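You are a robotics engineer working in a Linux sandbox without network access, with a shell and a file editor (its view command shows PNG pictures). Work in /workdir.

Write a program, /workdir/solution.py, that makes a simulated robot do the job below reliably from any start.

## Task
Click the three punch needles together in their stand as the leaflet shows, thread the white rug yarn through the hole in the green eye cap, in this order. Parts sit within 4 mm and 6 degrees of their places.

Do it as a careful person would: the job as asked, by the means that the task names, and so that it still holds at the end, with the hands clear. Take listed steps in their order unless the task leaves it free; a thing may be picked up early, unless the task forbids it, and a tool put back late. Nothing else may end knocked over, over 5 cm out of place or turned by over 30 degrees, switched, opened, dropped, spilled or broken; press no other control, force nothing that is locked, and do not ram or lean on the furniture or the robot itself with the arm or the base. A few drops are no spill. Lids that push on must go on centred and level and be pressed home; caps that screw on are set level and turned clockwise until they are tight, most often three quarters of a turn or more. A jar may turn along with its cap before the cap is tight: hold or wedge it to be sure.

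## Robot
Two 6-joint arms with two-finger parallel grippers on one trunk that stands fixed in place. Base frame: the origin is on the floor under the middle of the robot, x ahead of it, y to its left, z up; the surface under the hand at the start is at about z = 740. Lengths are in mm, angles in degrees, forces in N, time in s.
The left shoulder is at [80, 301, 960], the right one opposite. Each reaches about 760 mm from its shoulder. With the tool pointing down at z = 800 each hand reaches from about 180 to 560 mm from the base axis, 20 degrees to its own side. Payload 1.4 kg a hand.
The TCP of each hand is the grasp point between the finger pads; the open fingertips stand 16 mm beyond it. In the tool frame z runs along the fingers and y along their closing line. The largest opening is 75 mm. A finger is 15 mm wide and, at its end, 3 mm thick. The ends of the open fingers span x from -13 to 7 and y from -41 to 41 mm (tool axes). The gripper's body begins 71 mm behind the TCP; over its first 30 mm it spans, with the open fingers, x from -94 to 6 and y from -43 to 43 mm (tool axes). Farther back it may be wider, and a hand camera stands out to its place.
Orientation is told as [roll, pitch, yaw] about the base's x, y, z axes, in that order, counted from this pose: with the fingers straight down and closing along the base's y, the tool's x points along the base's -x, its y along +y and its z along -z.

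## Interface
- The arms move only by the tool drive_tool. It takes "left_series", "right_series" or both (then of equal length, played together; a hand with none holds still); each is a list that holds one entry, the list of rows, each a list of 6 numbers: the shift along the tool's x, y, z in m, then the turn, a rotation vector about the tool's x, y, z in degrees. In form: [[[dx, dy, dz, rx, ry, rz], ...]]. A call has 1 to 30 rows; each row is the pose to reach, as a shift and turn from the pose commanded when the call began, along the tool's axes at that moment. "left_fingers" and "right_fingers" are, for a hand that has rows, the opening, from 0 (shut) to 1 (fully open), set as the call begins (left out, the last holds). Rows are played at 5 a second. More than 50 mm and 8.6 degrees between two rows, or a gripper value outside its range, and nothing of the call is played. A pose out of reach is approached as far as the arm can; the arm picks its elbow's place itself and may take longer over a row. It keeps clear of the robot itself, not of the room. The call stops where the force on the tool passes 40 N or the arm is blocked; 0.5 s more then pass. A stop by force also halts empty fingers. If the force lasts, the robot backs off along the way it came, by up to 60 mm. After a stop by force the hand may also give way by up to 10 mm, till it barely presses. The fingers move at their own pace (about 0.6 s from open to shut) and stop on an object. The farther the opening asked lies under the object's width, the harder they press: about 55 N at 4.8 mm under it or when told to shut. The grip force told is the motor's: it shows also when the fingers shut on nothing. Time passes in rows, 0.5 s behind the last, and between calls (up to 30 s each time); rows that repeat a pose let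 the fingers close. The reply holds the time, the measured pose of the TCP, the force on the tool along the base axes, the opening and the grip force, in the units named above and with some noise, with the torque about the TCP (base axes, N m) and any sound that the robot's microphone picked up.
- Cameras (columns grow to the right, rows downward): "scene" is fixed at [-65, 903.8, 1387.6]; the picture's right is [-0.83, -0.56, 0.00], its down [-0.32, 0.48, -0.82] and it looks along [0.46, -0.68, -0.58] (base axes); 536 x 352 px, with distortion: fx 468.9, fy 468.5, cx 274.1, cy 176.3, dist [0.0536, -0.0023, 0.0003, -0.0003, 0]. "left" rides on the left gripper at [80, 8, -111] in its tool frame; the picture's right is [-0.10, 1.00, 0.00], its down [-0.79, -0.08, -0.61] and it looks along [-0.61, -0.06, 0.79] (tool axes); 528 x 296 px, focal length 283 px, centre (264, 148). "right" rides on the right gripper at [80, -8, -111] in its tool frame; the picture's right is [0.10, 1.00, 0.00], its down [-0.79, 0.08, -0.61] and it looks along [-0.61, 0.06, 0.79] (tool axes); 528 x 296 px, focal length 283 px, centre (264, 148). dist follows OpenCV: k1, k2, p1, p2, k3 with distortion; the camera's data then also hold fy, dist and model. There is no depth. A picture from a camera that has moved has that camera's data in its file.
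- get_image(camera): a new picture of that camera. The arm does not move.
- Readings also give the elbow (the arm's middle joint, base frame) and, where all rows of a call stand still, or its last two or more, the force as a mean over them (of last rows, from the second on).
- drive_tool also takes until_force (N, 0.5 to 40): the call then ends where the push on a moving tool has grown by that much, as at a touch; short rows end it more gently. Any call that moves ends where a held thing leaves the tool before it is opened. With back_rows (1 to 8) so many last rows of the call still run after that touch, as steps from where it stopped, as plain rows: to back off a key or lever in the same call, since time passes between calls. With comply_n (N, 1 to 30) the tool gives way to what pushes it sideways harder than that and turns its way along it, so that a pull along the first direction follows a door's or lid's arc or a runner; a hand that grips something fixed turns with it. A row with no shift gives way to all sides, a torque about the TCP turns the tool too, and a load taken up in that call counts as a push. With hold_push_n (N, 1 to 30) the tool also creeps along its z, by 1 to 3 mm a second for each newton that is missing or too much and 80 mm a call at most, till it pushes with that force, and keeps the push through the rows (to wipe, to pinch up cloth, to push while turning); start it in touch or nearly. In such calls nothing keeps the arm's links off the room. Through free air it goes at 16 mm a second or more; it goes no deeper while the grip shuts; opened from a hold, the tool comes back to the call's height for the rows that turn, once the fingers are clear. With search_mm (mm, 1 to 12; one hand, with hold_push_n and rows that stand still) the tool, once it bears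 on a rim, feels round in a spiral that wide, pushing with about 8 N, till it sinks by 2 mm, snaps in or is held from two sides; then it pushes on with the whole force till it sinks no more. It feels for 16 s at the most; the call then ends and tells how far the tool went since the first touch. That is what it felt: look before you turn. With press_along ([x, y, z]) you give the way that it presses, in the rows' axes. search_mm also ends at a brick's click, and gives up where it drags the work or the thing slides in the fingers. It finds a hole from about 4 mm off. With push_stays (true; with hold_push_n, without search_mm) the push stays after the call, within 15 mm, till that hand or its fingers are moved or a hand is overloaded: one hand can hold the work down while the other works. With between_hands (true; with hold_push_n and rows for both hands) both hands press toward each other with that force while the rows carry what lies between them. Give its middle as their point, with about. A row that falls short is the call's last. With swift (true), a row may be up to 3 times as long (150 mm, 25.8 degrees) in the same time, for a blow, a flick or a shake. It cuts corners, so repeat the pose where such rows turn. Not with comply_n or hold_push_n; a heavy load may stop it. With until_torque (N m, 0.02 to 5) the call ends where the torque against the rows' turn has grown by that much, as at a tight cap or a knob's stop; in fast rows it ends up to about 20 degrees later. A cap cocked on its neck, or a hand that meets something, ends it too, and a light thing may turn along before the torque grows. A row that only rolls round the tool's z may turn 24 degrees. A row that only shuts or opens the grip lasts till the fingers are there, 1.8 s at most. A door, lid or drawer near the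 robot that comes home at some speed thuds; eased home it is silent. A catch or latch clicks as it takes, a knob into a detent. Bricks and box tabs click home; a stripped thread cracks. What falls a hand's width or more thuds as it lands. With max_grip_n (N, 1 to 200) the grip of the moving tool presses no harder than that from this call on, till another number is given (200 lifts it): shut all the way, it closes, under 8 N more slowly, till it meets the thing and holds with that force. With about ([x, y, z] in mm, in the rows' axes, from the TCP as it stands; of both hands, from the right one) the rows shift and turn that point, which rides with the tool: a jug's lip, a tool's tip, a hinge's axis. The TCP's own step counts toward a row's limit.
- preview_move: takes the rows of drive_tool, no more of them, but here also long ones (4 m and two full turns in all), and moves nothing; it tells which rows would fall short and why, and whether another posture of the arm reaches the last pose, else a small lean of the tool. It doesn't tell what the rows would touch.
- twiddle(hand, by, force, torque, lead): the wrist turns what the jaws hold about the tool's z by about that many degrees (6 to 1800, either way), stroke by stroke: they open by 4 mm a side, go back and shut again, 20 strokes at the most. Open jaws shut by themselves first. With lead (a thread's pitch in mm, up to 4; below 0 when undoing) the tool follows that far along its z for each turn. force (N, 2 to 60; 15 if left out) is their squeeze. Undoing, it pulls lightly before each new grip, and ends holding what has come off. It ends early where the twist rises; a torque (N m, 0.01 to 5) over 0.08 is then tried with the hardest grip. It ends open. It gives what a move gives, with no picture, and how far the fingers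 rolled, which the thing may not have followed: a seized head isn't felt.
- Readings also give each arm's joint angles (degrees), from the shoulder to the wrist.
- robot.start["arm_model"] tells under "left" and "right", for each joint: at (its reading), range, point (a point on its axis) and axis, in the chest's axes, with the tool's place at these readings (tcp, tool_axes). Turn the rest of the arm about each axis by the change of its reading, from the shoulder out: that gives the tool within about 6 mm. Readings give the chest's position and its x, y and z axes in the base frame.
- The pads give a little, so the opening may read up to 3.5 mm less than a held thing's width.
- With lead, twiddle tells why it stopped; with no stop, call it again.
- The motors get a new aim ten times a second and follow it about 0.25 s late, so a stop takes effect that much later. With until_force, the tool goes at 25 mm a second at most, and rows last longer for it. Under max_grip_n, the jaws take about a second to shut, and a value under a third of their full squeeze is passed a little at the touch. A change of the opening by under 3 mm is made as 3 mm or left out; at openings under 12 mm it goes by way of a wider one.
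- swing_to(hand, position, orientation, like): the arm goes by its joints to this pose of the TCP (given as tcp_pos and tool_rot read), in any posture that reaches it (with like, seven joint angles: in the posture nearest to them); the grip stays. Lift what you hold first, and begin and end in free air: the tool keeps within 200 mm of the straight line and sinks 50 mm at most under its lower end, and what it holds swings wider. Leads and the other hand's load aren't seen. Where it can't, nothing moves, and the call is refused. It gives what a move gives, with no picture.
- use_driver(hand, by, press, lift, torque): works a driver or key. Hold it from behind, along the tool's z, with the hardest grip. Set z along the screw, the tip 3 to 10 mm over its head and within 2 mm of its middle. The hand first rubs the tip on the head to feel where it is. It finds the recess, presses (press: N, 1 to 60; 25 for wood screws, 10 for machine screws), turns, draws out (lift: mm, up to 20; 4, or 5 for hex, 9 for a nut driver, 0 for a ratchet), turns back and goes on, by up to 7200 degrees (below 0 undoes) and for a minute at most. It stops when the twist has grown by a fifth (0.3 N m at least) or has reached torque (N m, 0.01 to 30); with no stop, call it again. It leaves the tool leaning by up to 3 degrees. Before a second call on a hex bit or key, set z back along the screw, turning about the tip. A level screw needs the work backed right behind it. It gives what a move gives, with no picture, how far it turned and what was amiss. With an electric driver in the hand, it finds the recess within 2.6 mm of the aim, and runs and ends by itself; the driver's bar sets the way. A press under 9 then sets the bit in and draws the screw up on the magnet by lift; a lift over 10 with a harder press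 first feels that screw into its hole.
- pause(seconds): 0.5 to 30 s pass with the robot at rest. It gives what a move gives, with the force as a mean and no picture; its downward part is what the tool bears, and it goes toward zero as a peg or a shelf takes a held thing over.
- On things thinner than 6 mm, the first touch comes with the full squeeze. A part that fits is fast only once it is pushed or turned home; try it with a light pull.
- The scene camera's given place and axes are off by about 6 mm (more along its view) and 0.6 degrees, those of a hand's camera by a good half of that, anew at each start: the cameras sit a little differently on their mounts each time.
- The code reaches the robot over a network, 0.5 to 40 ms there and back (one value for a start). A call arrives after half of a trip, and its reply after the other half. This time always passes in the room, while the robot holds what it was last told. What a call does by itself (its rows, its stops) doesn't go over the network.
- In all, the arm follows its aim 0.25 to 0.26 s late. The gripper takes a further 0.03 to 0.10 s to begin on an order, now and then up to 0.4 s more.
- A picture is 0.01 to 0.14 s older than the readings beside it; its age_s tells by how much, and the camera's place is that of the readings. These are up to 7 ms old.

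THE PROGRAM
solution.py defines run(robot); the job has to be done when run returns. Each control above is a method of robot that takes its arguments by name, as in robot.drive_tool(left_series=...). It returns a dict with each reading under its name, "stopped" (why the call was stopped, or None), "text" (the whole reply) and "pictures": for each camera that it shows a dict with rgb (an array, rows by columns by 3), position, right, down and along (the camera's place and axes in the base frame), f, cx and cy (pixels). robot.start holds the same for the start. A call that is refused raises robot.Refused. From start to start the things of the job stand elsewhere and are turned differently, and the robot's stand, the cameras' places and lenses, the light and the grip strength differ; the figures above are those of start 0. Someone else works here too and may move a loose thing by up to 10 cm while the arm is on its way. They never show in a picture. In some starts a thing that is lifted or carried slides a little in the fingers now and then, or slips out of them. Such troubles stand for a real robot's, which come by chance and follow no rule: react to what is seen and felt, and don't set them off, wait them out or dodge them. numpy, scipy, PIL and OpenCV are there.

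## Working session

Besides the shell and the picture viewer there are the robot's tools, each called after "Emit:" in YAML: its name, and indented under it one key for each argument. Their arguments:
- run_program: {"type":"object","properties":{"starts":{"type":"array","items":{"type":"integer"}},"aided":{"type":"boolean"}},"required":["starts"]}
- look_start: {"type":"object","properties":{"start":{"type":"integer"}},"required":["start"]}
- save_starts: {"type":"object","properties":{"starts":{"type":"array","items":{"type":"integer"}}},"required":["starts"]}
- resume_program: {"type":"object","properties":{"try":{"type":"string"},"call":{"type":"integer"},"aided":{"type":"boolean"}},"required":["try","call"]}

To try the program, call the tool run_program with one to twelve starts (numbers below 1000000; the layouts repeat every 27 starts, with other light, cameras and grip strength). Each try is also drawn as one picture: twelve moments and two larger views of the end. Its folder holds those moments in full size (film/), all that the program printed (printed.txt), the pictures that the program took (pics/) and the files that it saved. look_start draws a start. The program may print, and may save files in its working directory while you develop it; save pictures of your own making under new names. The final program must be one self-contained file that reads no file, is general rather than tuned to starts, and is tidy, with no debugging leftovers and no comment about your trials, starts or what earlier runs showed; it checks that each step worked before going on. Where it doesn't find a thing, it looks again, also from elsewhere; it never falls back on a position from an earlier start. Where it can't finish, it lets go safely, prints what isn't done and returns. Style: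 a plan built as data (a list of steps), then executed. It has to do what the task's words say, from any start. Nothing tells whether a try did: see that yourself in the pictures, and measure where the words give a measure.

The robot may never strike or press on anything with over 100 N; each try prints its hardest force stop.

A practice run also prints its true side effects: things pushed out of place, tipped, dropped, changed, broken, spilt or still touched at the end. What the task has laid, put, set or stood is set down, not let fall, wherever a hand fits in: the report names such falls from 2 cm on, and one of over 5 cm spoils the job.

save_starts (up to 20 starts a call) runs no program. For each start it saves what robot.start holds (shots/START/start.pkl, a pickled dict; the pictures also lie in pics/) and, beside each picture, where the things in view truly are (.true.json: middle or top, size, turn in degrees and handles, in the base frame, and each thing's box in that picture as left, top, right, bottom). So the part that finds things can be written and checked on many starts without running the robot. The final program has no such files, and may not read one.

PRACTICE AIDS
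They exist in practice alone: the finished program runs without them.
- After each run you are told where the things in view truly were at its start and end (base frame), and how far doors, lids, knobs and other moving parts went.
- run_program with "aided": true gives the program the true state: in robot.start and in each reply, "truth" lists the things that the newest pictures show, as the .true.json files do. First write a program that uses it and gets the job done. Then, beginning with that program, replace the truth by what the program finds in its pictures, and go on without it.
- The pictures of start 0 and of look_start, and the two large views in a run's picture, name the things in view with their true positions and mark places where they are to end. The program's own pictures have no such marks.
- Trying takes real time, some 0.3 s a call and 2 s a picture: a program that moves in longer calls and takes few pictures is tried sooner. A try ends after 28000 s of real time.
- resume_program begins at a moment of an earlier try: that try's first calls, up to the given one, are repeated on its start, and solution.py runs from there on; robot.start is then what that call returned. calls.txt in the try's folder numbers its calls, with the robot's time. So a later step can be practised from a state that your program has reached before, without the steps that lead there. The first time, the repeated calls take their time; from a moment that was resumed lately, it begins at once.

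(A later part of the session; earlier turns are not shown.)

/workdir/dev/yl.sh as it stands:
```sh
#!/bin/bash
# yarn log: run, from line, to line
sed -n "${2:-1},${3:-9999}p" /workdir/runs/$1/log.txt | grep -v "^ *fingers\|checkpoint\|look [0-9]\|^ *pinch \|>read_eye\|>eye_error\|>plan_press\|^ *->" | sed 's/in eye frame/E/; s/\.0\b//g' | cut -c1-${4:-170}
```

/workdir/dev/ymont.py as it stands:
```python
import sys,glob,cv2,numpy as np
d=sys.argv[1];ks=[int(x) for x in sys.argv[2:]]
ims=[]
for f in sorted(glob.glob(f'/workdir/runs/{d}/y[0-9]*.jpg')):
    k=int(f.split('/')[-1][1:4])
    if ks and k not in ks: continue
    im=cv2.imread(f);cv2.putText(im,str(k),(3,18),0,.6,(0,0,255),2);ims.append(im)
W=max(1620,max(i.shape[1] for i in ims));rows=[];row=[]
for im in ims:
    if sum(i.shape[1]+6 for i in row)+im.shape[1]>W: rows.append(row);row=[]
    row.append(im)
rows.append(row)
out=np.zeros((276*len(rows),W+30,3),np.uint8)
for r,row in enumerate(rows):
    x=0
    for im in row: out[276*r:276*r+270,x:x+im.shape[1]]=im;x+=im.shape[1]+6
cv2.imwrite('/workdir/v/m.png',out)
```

```bash
cd /workdir; cat src/pb*; grep -n "not in the eye" runs/039_start76/log.txt | head -3; wc -l runs/039_start76/log.txt
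```

```text
# ---------------------------------------------------------------- finding the yarn

YARN_LEVEL = TABLE + 1.5
YARN_STEP = 2.0  # between the points of a run that is traced in space
LONGEST_RUN = 70.0
UNDECIDED = 0.28
YARN_LENGTH = 700.0  # from the skein to the free end


def strands(picture, width):
    """For each pixel, from 0 to 1, how much it looks like the middle of a pale line about so many pixels wide.

    Such a line may be lighter or darker than its ground. Two more channels hold its doubled angle.
    """
    rgb, reach, angles, contrasts = picture.rgb, int(1.6 * width + 2), np.arange(0, 180, 22.5), []
    shades = np.dstack([rgb.mean(-1), 1.3 * (rgb[..., 0] - rgb[..., 2]), 1.3 * (rgb[..., 1] - rgb[..., ::2].mean(-1))])
    grid = np.stack(np.meshgrid(*[np.arange(-reach, reach + 1.0)] * 2), -1)
    for angle in angles:
        offsets = [grid @ about(2, angle)[:2, :2] - [0, side * (0.75 * width + 1)] for side in (-1, 0, 1)]
        kernels = [np.exp(-norm(offset / [0.85 * width + 0.7, 0.23 * width + 0.35]) ** 2) for offset in offsets]
        left, middle, right = (cv2.filter2D(shades, -1, kernel / kernel.sum()) for kernel in kernels)
        step, rise = right - left, middle - left
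        between = np.clip(np.sum(rise * step, -1) / (np.sum(step**2, -1) + 1), 0, 1)
        contrasts.append(np.maximum(norm(rise - between[..., None] * step) - 0.07 * norm(step), 0))
    soft, contrasts = cv2.GaussianBlur(rgb, (0, 0), 0.2 * width), np.stack(contrasts, -1)
    bright = soft.max(-1)
    pale = np.clip((0.33 - (bright - soft.min(-1)) / (bright + 25)) / 0.14, 0, 1) * np.clip(bright / 40 - 1.7, 0, 1)
    line = contrasts.max(-1) * pale / (0.3 * bright + 90)
    crest = line / (cv2.dilate(line, np.ones((3, 3)), iterations=max(round(width / 3), 1)) + 0.005)
    channels = np.dstack([np.ones_like(line), unit(contrasts**2 @ heading(2 * angles)[:, :2])])
    return (channels * (np.clip(4.5 * line - 0.12, 0, 1) * crest)[..., None]).astype(np.float32)


def follow_strand(value, start, direction, step, most=YARN_LENGTH, before=()):
    """Points along a line on the table, as far as value(points) shows it or until it joins itself or the points before it."""
    path, turns = [start], np.arange(-44.0, 45, 4)
    while len(path) * step < most:
        ways = heading(direction + turns)
        values = value(path[-1] + ways[:, None] * step * np.array([0.7, 1.2, 1.8, 2.5])[:, None])
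        k = np.argmax(values.mean(-1) * (1 - (turns / 90) ** 2))
        if values[k].max() < 0.22:
            break
        path.append(path[-1] + step * ways[k])
        direction += turns[k]
        if len(path) > 12 and norm(np.array(path[-8:])[:, None] - [*before, *path[:-12]]).min(-1).max() < 0.8 * step:
            del path[-8:]
            break
    path = np.array(path)
    return path[:1 + max([0, *np.flatnonzero(value(path) > 0.22)])]


def strand_through(value, seed, step, origin):
    """The whole line that passes through a point; the half that sets out toward an origin is traced first."""
    directions = bearing(origin - seed) + np.arange(-90, 90, 10)
    probes = seed + heading(directions)[:, None] * step * np.linspace(-3, 3, 9)[:, None]
    direction = directions[value(probes).mean(-1).argmax()]
    first = follow_strand(value, seed, direction, step)[:0:-1]
    return np.vstack([first, follow_strand(value, seed, direction + 180, step, before=first)])


def point_along(line, distance):
    lengths = np.concatenate([[0], np.cumsum(norm(np.diff(line, axis=0)))])
    return np.stack([np.interp(distance, lengths, column) for column in line.T], -1)


def length_of(line):
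    return norm(np.diff(line, axis=0)).sum()


def plain_evidence(picture, spot):
    """A function that tells from 0 to 1 how well a picture shows yarn at points near a spot on the table."""
    image = strands(picture, 3 * picture.f[0] / norm(picture.local(spot)))
    return lambda points: lookup(image, picture.project(points))[..., 0] * picture.shows(points)


def realign(picture, line, distance):
    """A line on the table, shifted onto the yarn that a close picture shows round a distance along it."""
    shifts = np.array(list(itertools.product(range(-12, 13), range(-12, 13), [0])))
    stretch = point_along(line, distance + np.arange(-24, 25, 2.0))
    fits = plain_evidence(picture, stretch[12])(stretch + shifts[:, None]).mean(-1)
    return line + shifts[np.argmax(fits / (1 + norm(shifts) / 30) - 0.1 * shifts.any(-1))]


@dataclass
class End:
    """A line of yarn on the table that may begin at its free end."""
    line: np.ndarray
    bare: float  # the share of open table round its beginning
    close: bool  # that has been seen from close by
    merit: float


class YarnMap:
    """What pictures show of the yarn on the table."""

    def __init__(self, cell, pictures=()):
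        self.skein = cell.furniture["skein"][0].place
        self.sums = np.zeros(PLAN.shape[:2] + (4,), np.float32)  # of yarn, wood and closeness, and of their weights
        for picture in pictures:
            self.add(cell, picture)

    def solids(self, cell):
        skein = Rod(carry(self.skein, [-32, 0, 0]), carry(self.skein, [32, 0, 0]), 33)
        return [*map(cell.shape, cell.known()), skein, *cell.furniture["point block"], *cell.furniture["leaflet"]]

    def add(self, cell, picture, spot=None):
        """Take a picture in; a close one of a spot replaces what the others have shown round there."""
        width = 2.5 if spot is None else 3 * picture.f[0] / norm(picture.local(spot))
        line = cv2.dilate(strands(picture, width)[..., 0], np.ones((2 * int(width / 4) + 1,) * 2))
        layers = np.dstack([line, 1 - paleness(picture), np.full_like(line, spot is not None), np.ones_like(line)])
        layers, weight = in_plan(picture, layers, YARN_LEVEL, self.solids(cell))
        if spot is not None:
            layers[norm(PLAN - spot[:2]) > 70, 2] = 0
            self.sums *= 1 - weight[..., None]
        self.sums += weight[..., None] ** 2 * layers

    def spots(self, least):
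        """Where it shows yarn at least so well, the nearest to the skein first."""
        spots = plan_points(YARN_LEVEL)[self.layers()[..., 0] > least]
        return spots[np.argsort(norm(spots - pos(self.skein)))]

    def layers(self):
        """Yarn, wood and closeness; what has not been seen counts as half wood."""
        layers = (self.sums[..., :3] + np.float32([0, 0.001, 0])) / (self.sums[..., 3:] + 0.002)
        layers[..., 0] *= np.pad(ndimage.uniform_filter(layers[..., 1], 9)[1:-1, 1:-1] > 0.35, 1)
        layers[norm(PLAN - pos(self.skein)[:2]) > YARN_LENGTH, 0] = 0
        return layers

    def ends(self, cell):
        """Both ends of every line, the likeliest free end first."""
        layers, seeds, lines, ends = self.layers(), self.spots(0.45), [], []

        def shown(points):
            return lookup(layers, (points[..., :2] - PLAN_CORNER) / PLAN_STEP)

        while len(seeds):
            found = strand_through(lambda points: shown(points)[..., 0], seeds[0], 3.0, pos(self.skein))
            seeds = seeds[1:][norm(seeds[1:, None] - found).min(-1) > 6]
            lines += [found, found[::-1]] * (len(found) > 11)
        for line in lines:
            fan = line[0] + heading(bearing(line[0] - line[3]) + np.arange(-60, 61, 10)) * np.arange(7.0, 24, 2)[:, None, None]
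            yarn, wood, close = np.moveaxis(shown(fan), -1, 0)
            bare = np.mean(wood * (clearance(fan, 0, self.solids(cell) + cell.furniture["skein"]) > 3))
            bare *= cell.yarn_fold is None or norm(line[0] - cell.yarn_fold) > 20
            merit = bare**2 * (1 - 0.8 * yarn[:5].max()) * np.sqrt(np.sum(shown(line)[:200, 0] ** 2))
            ends.append(End(line, bare, close[:4].min() > 0.6, merit))
        return sorted(ends, key=lambda end: -end.merit)

    def outermost(self, cell):
        """The longest line, from where it is farthest from the skein."""
        line = max((end.line for end in self.ends(cell)), key=len, default=None)
        if line is None:
            raise Trouble("the yarn is not to be found")
        k = norm(line - pos(self.skein)).argmax()
        return max(line[k:], line[k::-1], key=len)


def examine_ends(cell, line):
    """Look closely at the beginning of a line and then at other likely ends; gives the line of the first that lies free."""
    looked = []
    while line is not None and len(looked) < 6:
        looked.append(point_along(line, 10))
        cell.yarn_map.add(cell, cell.view(looked[-1], (0, 25)), looked[-1])
        ends = [end for end in cell.yarn_map.ends(cell) if end.bare > 0.3]
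        ends = [end for end in ends if end.close and end.bare > 0.75 or not end.close and norm(looked - end.line[0]).min() > 25]
        line = ends[0].line if ends else None
        if ends and ends[0].close:
            return line
    return None


def find_yarn(cell):
    """Find the yarn's free end; tells whether that worked."""
    skein = pos(cell.furniture["skein"][0].place)
    near = pos(cell.place(EYED)) if cell.yarn is None else cell.yarn[0]
    between = norm(WORK_AREA - skein) + norm(WORK_AREA - near) < norm(skein - near) + 300
    cell.yarn = examine_ends(cell, cell.yarn)
    for points, count in ((WORK_AREA[between], 8), (WORK_AREA, 14)):
        if cell.yarn is None:
            cell.yarn_map = YarnMap(cell, search(cell, points, count))
            cell.yarn = examine_ends(cell, next((end.line for end in cell.yarn_map.ends(cell)), None))
    return cell.yarn is not None


def sight_range(picture, shapes):
    """For every fourth pixel, how far it is to the first of some shapes."""
    rays = picture.ray(np.stack(np.meshgrid(*(np.arange(0, size + 4, 4) for size in picture.size)), -1))
    ranges = np.full(rays.shape[:-1], 40.0)
    for _ in range(24):
        ranges += np.maximum(clearance(pos(picture.place) + ranges[..., None] * rays, 0, shapes) - 1, 0)
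    return ranges.astype(np.float32)


def yarn_evidence(cell, picture, spot):
    """A function that tells from 0 to 1 how well a picture shows yarn that runs through points near a spot along directions.

    Where they are hidden or lie before a pale ground, it is undecided.
    """
    scale, other = picture.f[0] / norm(picture.local(spot)), OTHER[picture.camera]
    pale = cv2.blur(paleness(picture) * np.clip((picture.rgb.min(-1) - 60) / 100, 0, 1), (5 * round(3 * scale) + 1,) * 2)
    image = np.dstack([strands(picture, 3 * scale), np.clip(pale - 0.4, 0, UNDECIDED)])
    shapes = arm_shapes(other, picture.postures[other], cell.belief.place(other, picture.postures), cell.arms[other].gap)
    ranges = sight_range(picture, shapes + [cell.shape(name) for name in cell.known() if name in PARTS])

    def value(points, ways):
        pixels = picture.project(points)
        (line, cosine, sine, least), run = lookup(image, pixels).T, (picture.project(points + ways) - pixels) / scale
        doubled = heading(2 * bearing(run))
        line -= 0.6 * np.minimum(2 * norm(run), 1) * (line - doubled[:, 0] * cosine - doubled[:, 1] * sine)
        hidden = norm(points - pos(picture.place)) > lookup(ranges, pixels / 4) + 3
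        return np.where(picture.shows(points), np.maximum(line, np.maximum(least, UNDECIDED * hidden)), UNDECIDED)

    return value


def agreement(cell, pictures, spot):
    """The evidence of several pictures together, in which one that denies the yarn weighs most."""
    evidence = [yarn_evidence(cell, picture, spot) for picture in pictures]
    return lambda points, ways: np.exp(np.mean([np.log(shown(points, ways) + 0.08) for shown in evidence], 0)) - 0.08


def cone(*rings):
    """Directions round z, for each ring (angle, count) so many at that angle, and their angles."""
    angles, turns = np.vstack([np.column_stack([np.full(count, angle), np.arange(count) * 360 / count]) for angle, count in rings]).T
    return (about(2, turns) @ about(0, angles))[..., 2], angles


def trace_yarn(value, starts, penalties, way, spread, expected=0.0):
    """The likeliest run of the yarn from one of some starts to its tip, setting out within an angle of a direction.

    Up to its expected length, little evidence is enough.
    """
    bends, angles = cone((0, 1), (9, 6), (24, 6))
    ways, off = cone(*((angle, 1 + angle // 3) for angle in range(0, spread + 1, 15)))
    paths, ways = np.repeat(starts, len(ways), 0)[:, None], np.tile(spin(frame_along(way), ways), (len(starts), 1))
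    totals = -(penalties[:, None] + (off / 70) ** 2).ravel()
    best, dips = (totals.max(), paths[totals.argmax()]), np.zeros(len(totals))
    parents, costs = np.arange(len(totals)), 0
    while len(parents) and (length := paths.shape[1] * YARN_STEP) <= (1.25 * expected or LONGEST_RUN):
        tips = paths[parents, -1] + YARN_STEP * ways
        gains = YARN_STEP * (value(tips, ways) - np.interp(length - expected, [-5, 1, 9], [0.17, 0.43, 0.43 + 0.15 * (expected > 0)])) - costs
        totals, dips = totals[parents] + gains, np.maximum(dips[parents] - gains, 0)
        order = np.argsort(-totals)[:4000]
        order = order[(dips[order] < 3) & (norm(paths[parents[order], :-4] - tips[order, None]) > 8).all(-1)]
        keep = order[np.sort(np.unique(np.round(np.hstack([tips / 0.9, ways / 0.3])[order]), True, axis=0)[1])[:600]]
        paths, totals, dips = np.hstack([paths[parents[keep]], tips[keep, None]]), totals[keep], dips[keep]
        best = max([best, *zip(totals[:1], paths[:1])], key=lambda offer: offer[0])
        ways = np.einsum("nij,bj->nbi", frame_along(ways[keep]), bends).reshape(-1, 3)
        parents, costs = np.repeat(np.arange(len(keep)), len(bends)), np.tile((angles / 45) ** 2, len(keep))
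    return best[1]


def patch(centre, way, reach):
    """Points of a disc square to a direction, and how far each is from its centre."""
    across = np.array(list(itertools.product(np.arange(-reach, reach + 0.1), np.arange(-reach, reach + 0.1), [0])))
    across = across[norm(across) <= reach]
    return centre + spin(frame_along(way), across), norm(across)


def watch(cell, spots, way, hands, pictures, count, keep_off=()):
    """Add pictures that show some spots along a direction from different sides, with nothing pale behind them."""
    pale, target, pictures = cell.furniture["leaflet"] + cell.furniture["skein"], spots.mean(0), list(pictures)
    screens = [cell.shape(name) for name in cell.known() if name in PARTS and name != EYED]
    screens += [shape for hand in HANDS if hand not in hands for shape in cell.arm_shapes(hand)]

    def rate(sights):
        behind = target + sights[:, None] * np.arange(0.0, 330, 10)[:, None]
        before = spots[:, None, None] - sights[:, None] * np.geomspace(3, 200, 20)[:, None]
        worth = np.clip(clearance(behind, 0, pale, 25).min(-1) / 25, 0.1, 1) * (1 - (sights @ way) ** 2) ** 2
        worth *= np.clip(clearance(before, 0, screens, 3).min(-1) / 3, 0.03, 1).mean(0) ** 3
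        for picture in pictures:
            normal = unit(np.cross(target - pos(picture.place), way))
            worth *= np.clip(np.abs(sights @ normal), 0.1, 0.85) ** (2 / len(pictures))
        return worth

    for _ in range(count):
        pictures.append(cell.view(target, (0, 70), hands, rate, keep_off))
    return pictures
669:    TROUBLE the yarn is not in the eye
670:  TROUBLE the yarn is not in the eye
671:PRINT Could not draw the yarn through the green eye: the yarn is not in the eye
1071 runs/039_start76/log.txt
```

```bash
cd /workdir; bash dev/yl.sh 039_start76 560 740 220; ls runs/039_start76 | grep "^y"
```

```text
     held 202 38mm [[6.8, -0, 14], [26.5, 1.6, 14], [43.8, 0.5, 14]] E [[351.8, 2.7, -98.7], [387.6, -6.7, -98.4]] capyaw -90 tip [  -2. -382. -115.]
>feed_yarn [call 754]
   feed right 0.55 ('in', 87)
   held 207 42mm [[6.7, -1, 15], [27.7, 2.6, 15.7], [45.1, -0.4, 17.3]] E [[56.8, 7.7, -3.9], [18.8, 5, 0.5]] capyaw -90 tip [  -9. -123. -154.]
   held 211 38mm [[6.8, 1, 15], [16.2, 17.8, 15.2], [25.6, 32.5, 15.9]] E [[5.9, 2.1, 3.5], [-11.3, 1.5, 35.9]] capyaw -90 tip [ 3. 10. 44.]
   feed right 0.3 ('in', 87)
   held 217 46mm [[6.8, 0.1, 15], [26, 11, 8.9], [40.7, 24.6, 0.1]] E [[58, 5.9, -2.8], [31, -12.5, 27.3]] capyaw -90 tip [ -15. -123. -155.]
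   held 219 40mm [[6.8, 1, 13.9], [21.1, 12.4, 6.8], [31.5, 25.5, -4]] E [[58.3, 5, -1.8], [40.8, -15, 27]] capyaw -90 tip [-21. -62. -56.]
   feed right 0.08 ('in', 80)
   held 224 38mm [[6.8, 0.2, 15], [25.8, 4, 15], [42.8, 6.8, 14.4]] E [[55.1, 13.9, -8.8], [20.5, 15.3, -21]] capyaw -90 tip [ -15. -125. -155.]
   held 228 38mm [[6.8, 0.2, 15], [23.1, 3.7, 17.3], [18.6, -11.1, 24.3]] E [[5.7, 1.5, 8], [1.6, 8.2, -9.1]] capyaw -90 tip [ -15. -119. -154.]
   feed right 0.81 ('in', 85)
   held 234 40mm [[6.8, 0.1, 15], [25.3, 6.2, 15.3], [40.7, 0.9, 22.8]] E [[56.1, 1.9, -5.3], [21.9, 8.7, -4.7]] capyaw -90 tip [ -16. -124. -155.]
   feed right 0.06 ('in', 91)
   held 239 40mm [[6.8, 1, 15], [25.5, 7, 15.3], [41, -0.8, 23.2]] E [[51.5, 14.5, -1.7], [19.5, -0.1, 0.6]] capyaw -90 tip [ -15. -124. -155.]
   held 243 38mm [[6.8, 1, 15], [23.9, 9.5, 10], [41.2, 9.1, 9.4]] E [[6, 6, -4.7], [-15.5, -19.7, 8]] capyaw -89 tip [-19.  14.  13.]
>draw_yarn [call 840]
  >hand_over [call 840]
     take left 1 [ -8. -13.   9.]
    >take_end left [call 840]
    >leave_yarn right [call 849]
     pull left 87 [-91. -38. -28.]
    >leave_yarn left [call 855]
  >hanging_end [call 859]
     through 249 None capyaw -88 tip [ -74.   19. -132.]
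     through 253 None capyaw -88 tip [ -74.   19. -132.]
     through 254 None capyaw -88 tip [ -74.   19. -132.]
     through 258 None capyaw -88 tip [ -74.   19. -132.]
     through 259 None capyaw -88 tip [ -74.   19. -132.]
    TROUBLE the yarn is not in the eye
  TROUBLE the yarn is not in the eye
PRINT Could not draw the yarn through the green eye: the yarn is not in the eye
>recover [call 884]
>take_yarn [call 887]
   feed left 0.96 ('in', 34)
   feed right 0.96 ('in', 85)
  >find_yarn [call 887]
   yarn end [405. 192. 742.] dir -104 len 39
  >pinch_yarn left out29 side-1 [-17.  -6. -10.] s0.32 [call 913]
     held 271 24mm [[8.6, -0, 13.7], [20.5, -0.8, 12.5], [31.6, 3.2, 11.5]] E [[-67.7, -62.3, -108.3], [-89.8, -55.1, -107.9]] capyaw -88 tip [ -77.   17. -143.]
     held 273 34mm [[8.6, -0, 13.7], [21.5, 8.4, 12.4], [36.6, 12.4, 11]] E [[-69.2, -77.3, -100.3], [-94.8, -60.4, -98.4]] capyaw -88 tip [ -77.   17. -143.]
  >lay_yarn [call 937]
     feed left 0.53 ('in', 69)
     feed right 0.95 ('in', 86)
  >find_yarn [call 941]
y200_held.jpg
y202_held.jpg
y207_held.jpg
y211_held.jpg
y217_held.jpg
y219_held.jpg
y224_held.jpg
y228_held.jpg
y234_held.jpg
y239_held.jpg
y243_held.jpg
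y249_through.jpg
y253_through.jpg
y254_through.jpg
y258_through.jpg
y259_through.jpg
y271_held.jpg
y273_held.jpg
y304_held.jpg
y306_held.jpg
y326_held.jpg
y328_held.jpg
y429_held.jpg
y431_held.jpg
y436_held.jpg
y438_held.jpg
y467_held.jpg
y469_held.jpg
```

```bash
cd /workdir; python3 dev/ymont.py 039_start76 207 211 217 219 224 228 234 239 243 249; bash dev/yl.sh 039_start76 740 1080 200 | head -120
```

```text
   yarn end [400. 186. 742.] dir -119 len 45
  >pinch_yarn right out160 side1 [ -5. -10.  -5.] s0.65 [call 1017]
     held 304 68mm [[9.9, -0, 13.3], [32.9, 24.1, 9.3], [50.2, 49.2, 6.4]] E [[201.4, 1.6, -114], [149.9, -36.1, -110.3]] capyaw -88 tip [ -78.   17. -143.]
     held 306 68mm [[9.9, -0, 13.3], [33.1, 23.7, 9.3], [49.8, 49.7, 6.4]] E [[218.3, -1.2, -104.6], [166.3, -38.4, -101.1]] capyaw -88 tip [ -79.   17. -142.]
  >lay_yarn [call 1044]
     feed left 0.78 ('in', 45)
     feed right 0.94 ('in', 82)
  >find_yarn [call 1048]
   yarn end [ 362. -284.  742.] dir 177 len 48
  >pinch_yarn right out38 side1 [-0.  0.  0.] s1.00 [call 1091]
     held 326 22mm [[6.8, -0, 14], [17.4, -4.4, 14], [27.4, -5, 14]] E [[455.7, -105.6, -107.7], [463.6, -125.3, -107.8]] capyaw -88 tip [-779. -938. -861.]
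     held 328 0mm [[6.8, -0, 14], [6.8, -0, 14], [6.8, -0, 14]] E [[470.2, -102, -98.7], [470.2, -102, -98.7]] capyaw -88 tip [-779. -938. -861.]
  >find_yarn [call 1124]
  TROUBLE the yarn is not to be found
PRINT Could not take the end of the yarn: the yarn is not to be found
>recover [call 1201]
>take_yarn [call 1203]
   feed left 0.54 ('in', 60)
   feed right 0.93 ('in', 83)
  >find_yarn [call 1203]
  TROUBLE the yarn is not to be found
PRINT Could not take the end of the yarn: the yarn is not to be found
>recover [call 1257]
>take_yarn [call 1259]
   feed left 0.96 ('in', 24)
   feed right 0.95 ('in', 82)
  >find_yarn [call 1259]
  TROUBLE the yarn is not to be found
PRINT Could not take the end of the yarn: the yarn is not to be found
>recover [call 1317]
>take_yarn [call 1319]
   feed left 0.96 ('in', 20)
   feed right 0.93 ('in', 79)
  >find_yarn [call 1319]
   yarn end [ 377. -443.  742.] dir -132 len 72
  >pinch_yarn right out38 side1 [ 1.  0. -0.] s1.00 [call 1375]
     held 429 0mm [[6.7, -0, 14], [6.7, -0, 14], [6.7, -0, 14]] E [[579.8, -102.1, -106.4], [579.8, -102.1, -106.4]] capyaw -88 tip [-779. -938. -861.]
     held 431 0mm [[6.7, -0, 14], [6.7, -0, 14], [6.7, -0, 14]] E [[579.9, -86.3, -96.6], [579.9, -86.3, -96.6]] capyaw -88 tip [-779. -938. -861.]
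  >find_yarn [call 1408]
   yarn end [ 353. -464.  742.] dir -136 len 60
  >pinch_yarn right out33 side1 [ 5.  0. -1.] s0.98 [call 1413]
     held 436 0mm [[6.7, -0, 14.1], [6.7, -0, 14.1], [6.7, -0, 14.1]] E [[607.3, -126.7, -102.8], [607.3, -126.7, -102.8]] capyaw -88 tip [-779. -938. -861.]
     held 438 0mm [[6.7, -0, 14.1], [6.7, -0, 14.1], [6.7, -0, 14.1]] E [[609.5, -110.3, -93.1], [609.5, -110.3, -93.1]] capyaw -88 tip [-779. -938. -861.]
  >find_yarn [call 1448]
   yarn end [ 205. -332.  742.] dir -63 len 33
  >pinch_yarn right out23 side-1 [-42.  11.  -6.] s0.29 [call 1513]
     held 467 0mm [[3, -0, 16.1], [3, -0, 16.1], [3, -0, 16.1]] E [[459.9, -309, -103.4], [459.9, -309, -103.4]] capyaw -88 tip [-779. -938. -861.]
     held 469 0mm [[3, -0, 16.1], [3, -0, 16.1], [3, -0, 16.1]] E [[473.5, -299.5, -94.4], [473.5, -299.5, -94.4]] capyaw -88 tip [-779. -938. -861.]
  >find_yarn [call 1546]
  TROUBLE the yarn is not to be found
PRINT Could not take the end of the yarn: the yarn is not to be found
>recover [call 1607]
Traceback (most recent call last):
  File "solution.py", line 3578, in run
    else: real_run(robot)
          ~~~~~~~~^^^^^^^
  File "solution.py", line 3395, in run
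    execute(cell, plan)
    ~~~~~~~^^^^^^^^^^^^
  File "solution.py", line 3550, in execute
    def execute(cell,plan): PLANNED[0]=plan;CELL[0]=cell;return ex(cell,plan)
                                                                ~~^^^^^^^^^^^
  File "solution.py", line 3378, in execute
    step.action(cell, *step.arguments)
    ~~~~~~~~~~~^^^^^^^^^^^^^^^^^^^^^^^
  File "solution.py", line 3545, in call
    if cell.robot.n>CAP: raise RuntimeError('cap')
                         ^^^^^^^^^^^^^^^^^^^^^^^^^
RuntimeError: cap

END calls 1608 cpu 423 fails 6 left 8 ['take the end of the yarn']
```

View /workdir/v/m.png

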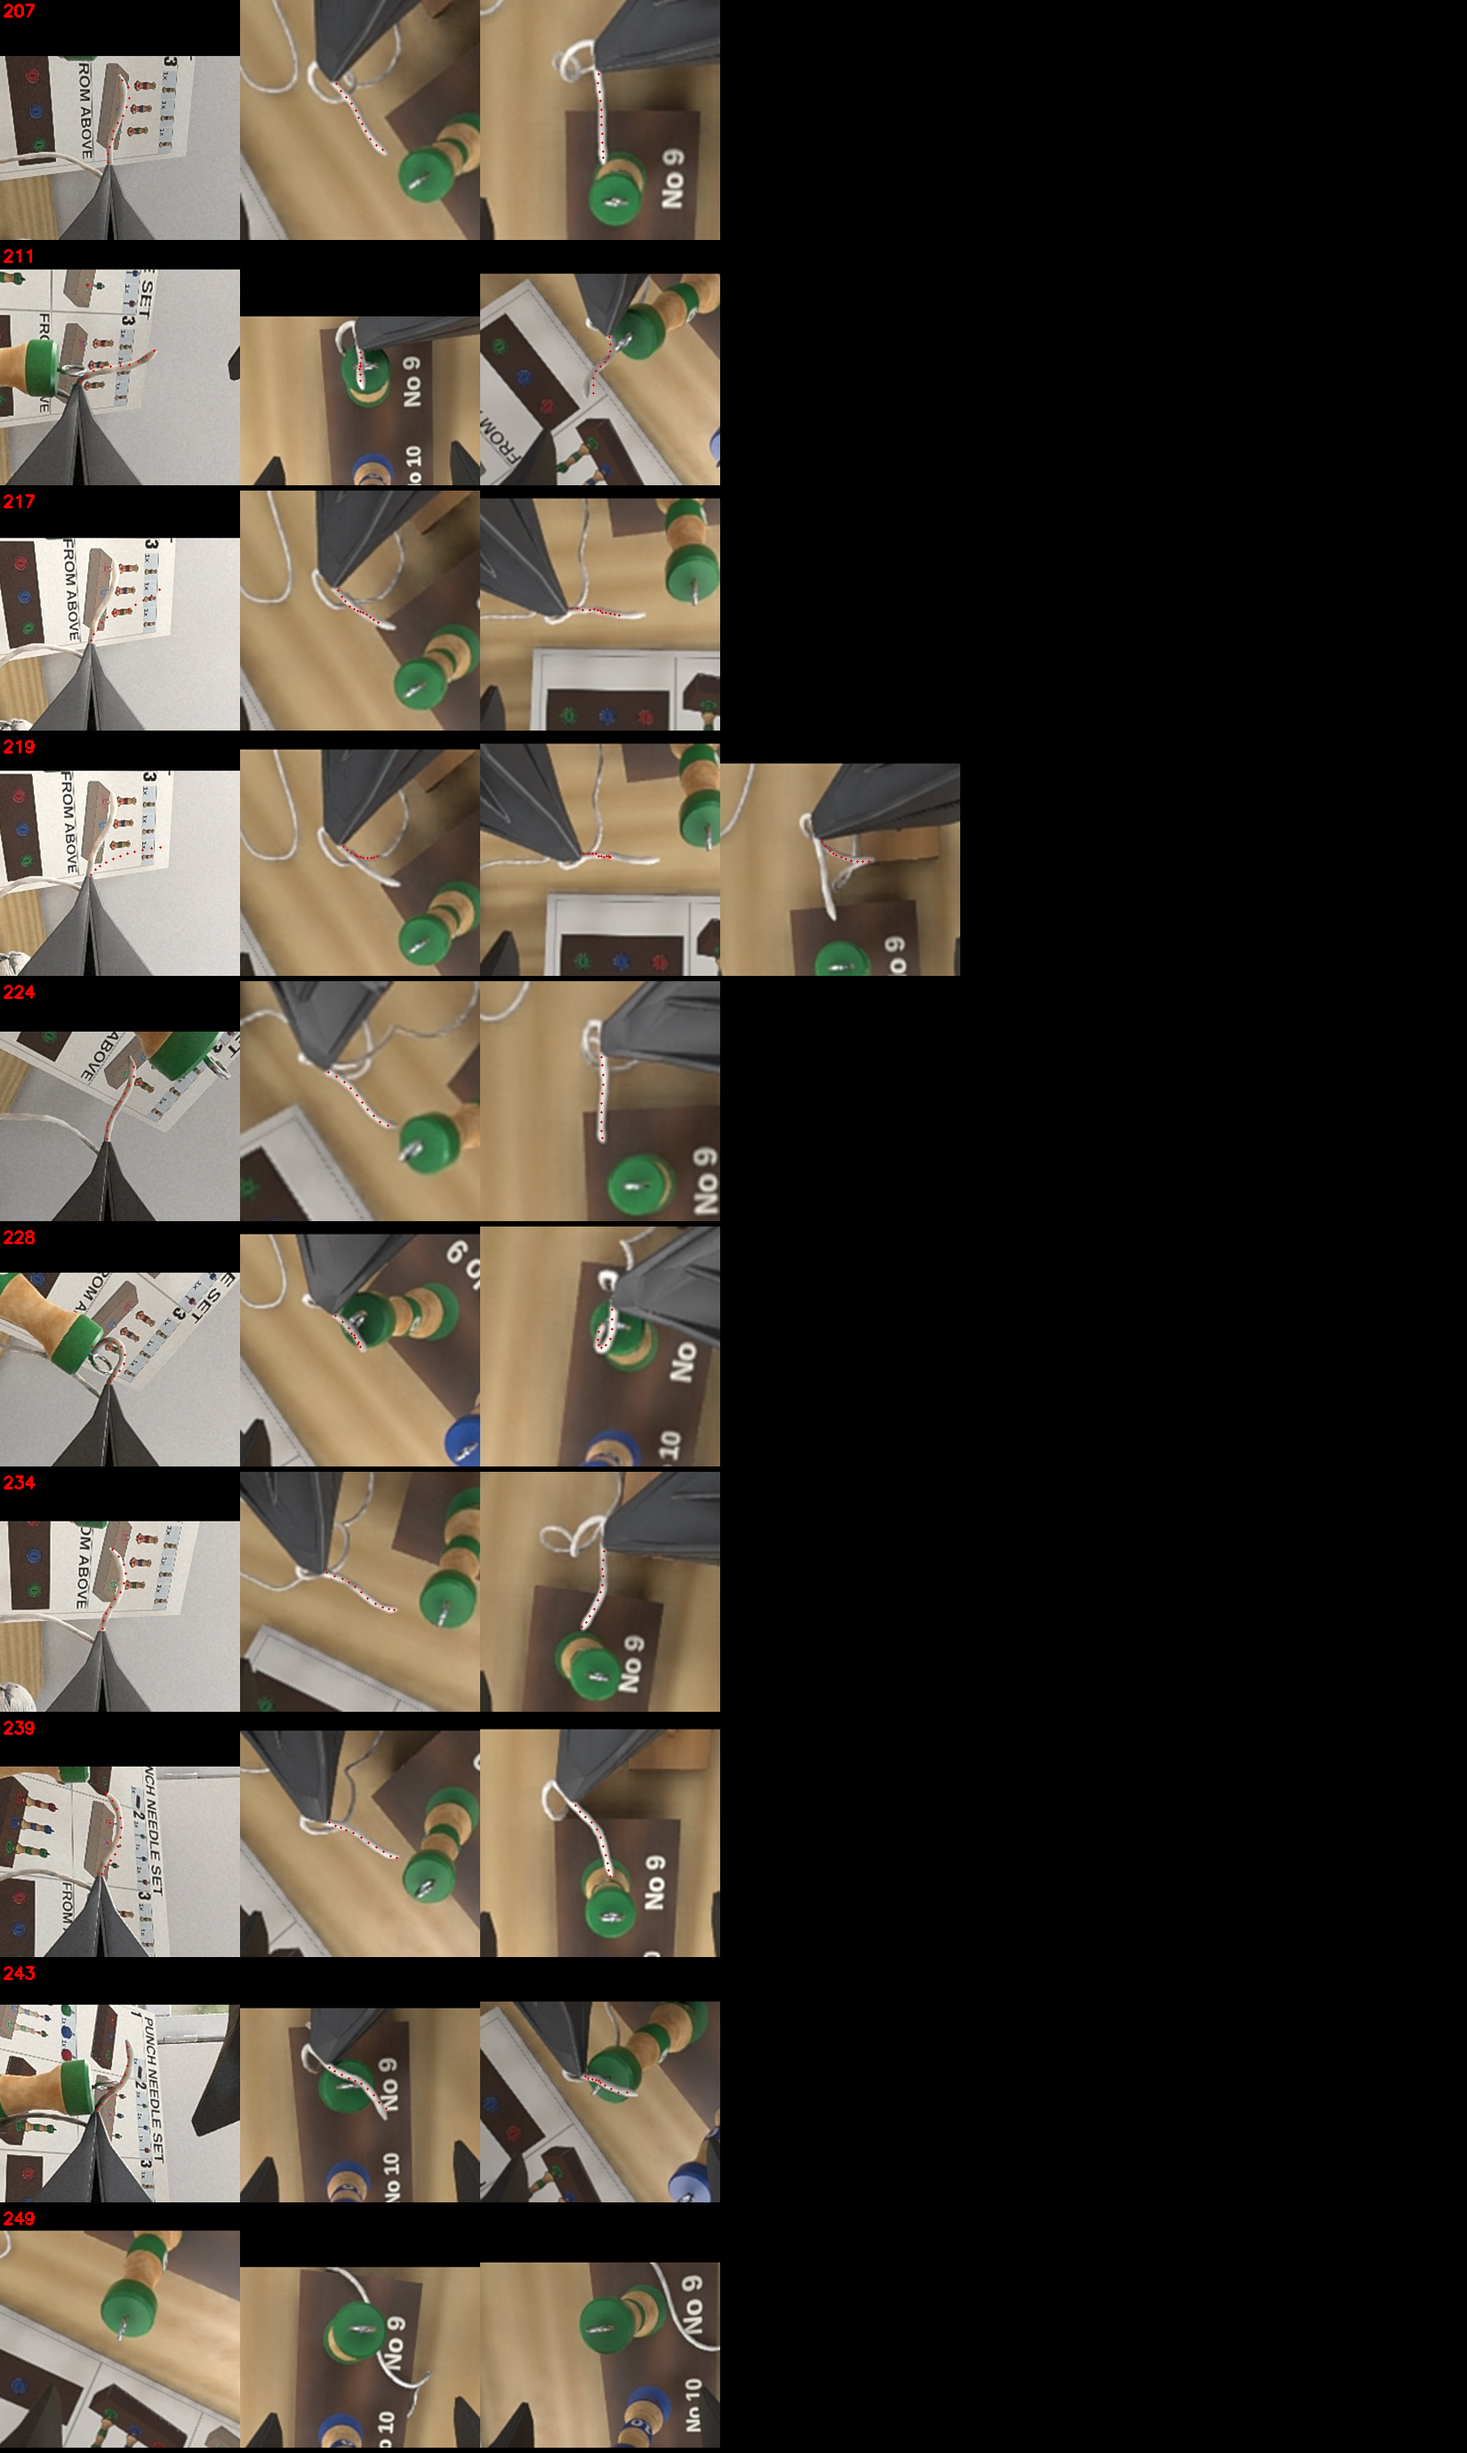

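```bash
cd /workdir; ls runs/039_start76/film runs/039_start76/*.png 2>/dev/null; ls runs/039_start76/pics | wc -l; ls runs/039_start76/pics | tail -3; grep -n "look 3[0-9][0-9]\|look 2[6-9][0-9]" runs/039_start76/log.txt | cut -c1-150 | head -5; cat dev/ck.py
```

```text
runs/039_start76/film.png

runs/039_start76/film:
00_0s.png
01_65s.png
02_124s.png
03_302s.png
04_478s.png
05_736s.png
06_1008s.png
07_1252s.png
08_1543s.png
09_2112s.png
10_2602s.png
11_3085s.png
936
994_left.png
996_left.json
996_left.png
680:    look 260 l found 5 missed ['blue handle'] green cap: 16/17 moved 0.1 err [ 0.3 -0.9 -0.7] tilt 0/0 yaw -88 z 896
681:    look 261 l found 3 missed [] green cap: 40/40 moved 0.1 err [ 0.3 -0.9 -0.7] tilt 0/0 yaw -88 z 896
682:    look 262 l found 1 missed [] green cap: - moved 0.0 err [ 0.3 -0.9 -0.7] tilt 0/0 yaw -88 z 896
683:    look 263 r found 1 missed [] green cap: - moved 0.0 err [ 0.3 -0.9 -0.7] tilt 0/0 yaw -88 z 896
684:    look 264 r found 1 missed [] green cap: - moved 0.1 err [ 0.3 -0.9 -0.7] tilt 0/0 yaw -88 z 896
from looks import *
import glob,plot,os
def ck(d,n=None):
    fs=sorted(glob.glob(f'/workdir/runs/{d}/ck_*.pkl'));f=fs[0] if n is None else [x for x in fs if int(x[-8:-4])<=n][-1]
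    return Un(open(f,'rb')).load()[1]
def plan_image(cell,pics,s=None):
    for p in pics: cell.situate(p)
    tot=w=0
    for p in pics:
        im,k=in_plan(p,p.rgb,TABLE+5);k=k**3;tot=tot+im*k[...,None];w=w+k[...,None]
    im=cv2.resize((tot/(w+1e-9)).clip(0,255).astype(np.uint8)[...,::-1],None,fx=1.5,fy=1.5)
    px=lambda P:np.round(((np.asarray(P)[...,:2]-PLAN_CORNER)/PLAN_STEP+.5)*1.5).astype(np.int32)
    for n,shapes in list(cell.furniture.items())+[('stand',[cell.shape('stand')])]:
        for b in shapes:
            if isinstance(b,Box): cv2.polylines(im,[cv2.convexHull(px(carry(b.place,np.array(list(itertools.product((-.5,.5),repeat=3)))*b.size)))],True,{'leaflet':(255,0,0),'skein':(0,0,255),'point block':(0,160,0),'handle rest':(255,0,255)}.get(n,(0,255,255)),1)
    for n in cell.known():
        if n in PARTS: cv2.circle(im,tuple(px(pos(cell.place(n)))),9,(0,0,0),1)
    if cell.yarn is not None: cv2.polylines(im,[px(cell.yarn)],False,(0,0,255),1);cv2.circle(im,tuple(px(cell.yarn[0])),4,(255,0,0),1)
    im=np.ascontiguousarray(np.rot90(im[:,::1][::-1],1)[:, :])
    if s is not None: cv2.putText(im,str(s),(5,20),0,.7,(0,0,255),2)
    return im
def draw_boxes(cell,p,names=None,scale=1.5):
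    im=cv2.resize(p.rgb.clip(0,255).astype(np.uint8)[...,::-1],None,fx=scale,fy=scale,interpolation=cv2.INTER_CUBIC)
    C=np.array(list(itertools.product((-.5,.5),repeat=3)))
    for n,shapes in cell.furniture.items():
        if names and n not in names: continue
        for b in shapes:
            if not isinstance(b,Box): continue
            for a,c in itertools.combinations(C,2):
                if np.abs(a-c).sum()==1:
                    P=carry(b.place,np.linspace(a,c,80)*b.size);P=P[p.local(P)[:,2]>20]
                    for u in p.project(P): cv2.circle(im,tuple(int(x) for x in np.round(np.clip((u+.5)*scale-.5,-9999,9999))),1,{'leaflet':(255,0,0),'skein':(0,0,255),'point block':(0,160,0),'handle rest':(255,0,255)}.get(n,(0,255,255)),-1)
    return im
def edge_crop(cell,p,n,half=40,scale=4):
    T=cell.belief.place(n,p.postures);o=OTHER[p.camera]
    sh=[THINGS[x].shape(cell.belief.place(x,p.postures)) for x in cell.known() if x!=n]+cell.screens()+arm_shapes(o,p.postures[o],cell.arms[o].tool,cell.arms[o].gap)
    s=cell.sight(p,n,cell.belief.doubts(p,[n])[n],sh);T=p.place@s.relative;th=cell.thing(n)
    E=th.trace(p,T,2,sh);c=carry(T,th.middles().mean(0));u=np.round(p.project(c)).astype(int);im=crop(p,c,half,scale)
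    px=lambda v:tuple(int(x) for x in np.round((v-u+half+.5)*scale-.5))
    own=[] if th.stages is None else [Lathe(T,th.stages+[.4,-.4,-.8])]
    for d in th.drums:
        P=carry(T,d.outline(carry(inverse(T),pos(p.place)))[0]);P=P[p.shows(P,3)];P=P[~hidden_by(sh+own,pos(p.place),P)]
        for v in p.project(P): cv2.circle(im,px(v),1,(0,0,255),-1)
    for v,m in zip(p.project(carry(T,E.points)),E.misses(T)): cv2.circle(im,px(v),1,(0,255,0) if abs(m)<1.1 else (0,255,255),-1)
    cv2.putText(im,f'{s.hits}/{s.looked}',(3,14),0,.5,(255,255,255),1);return im
```

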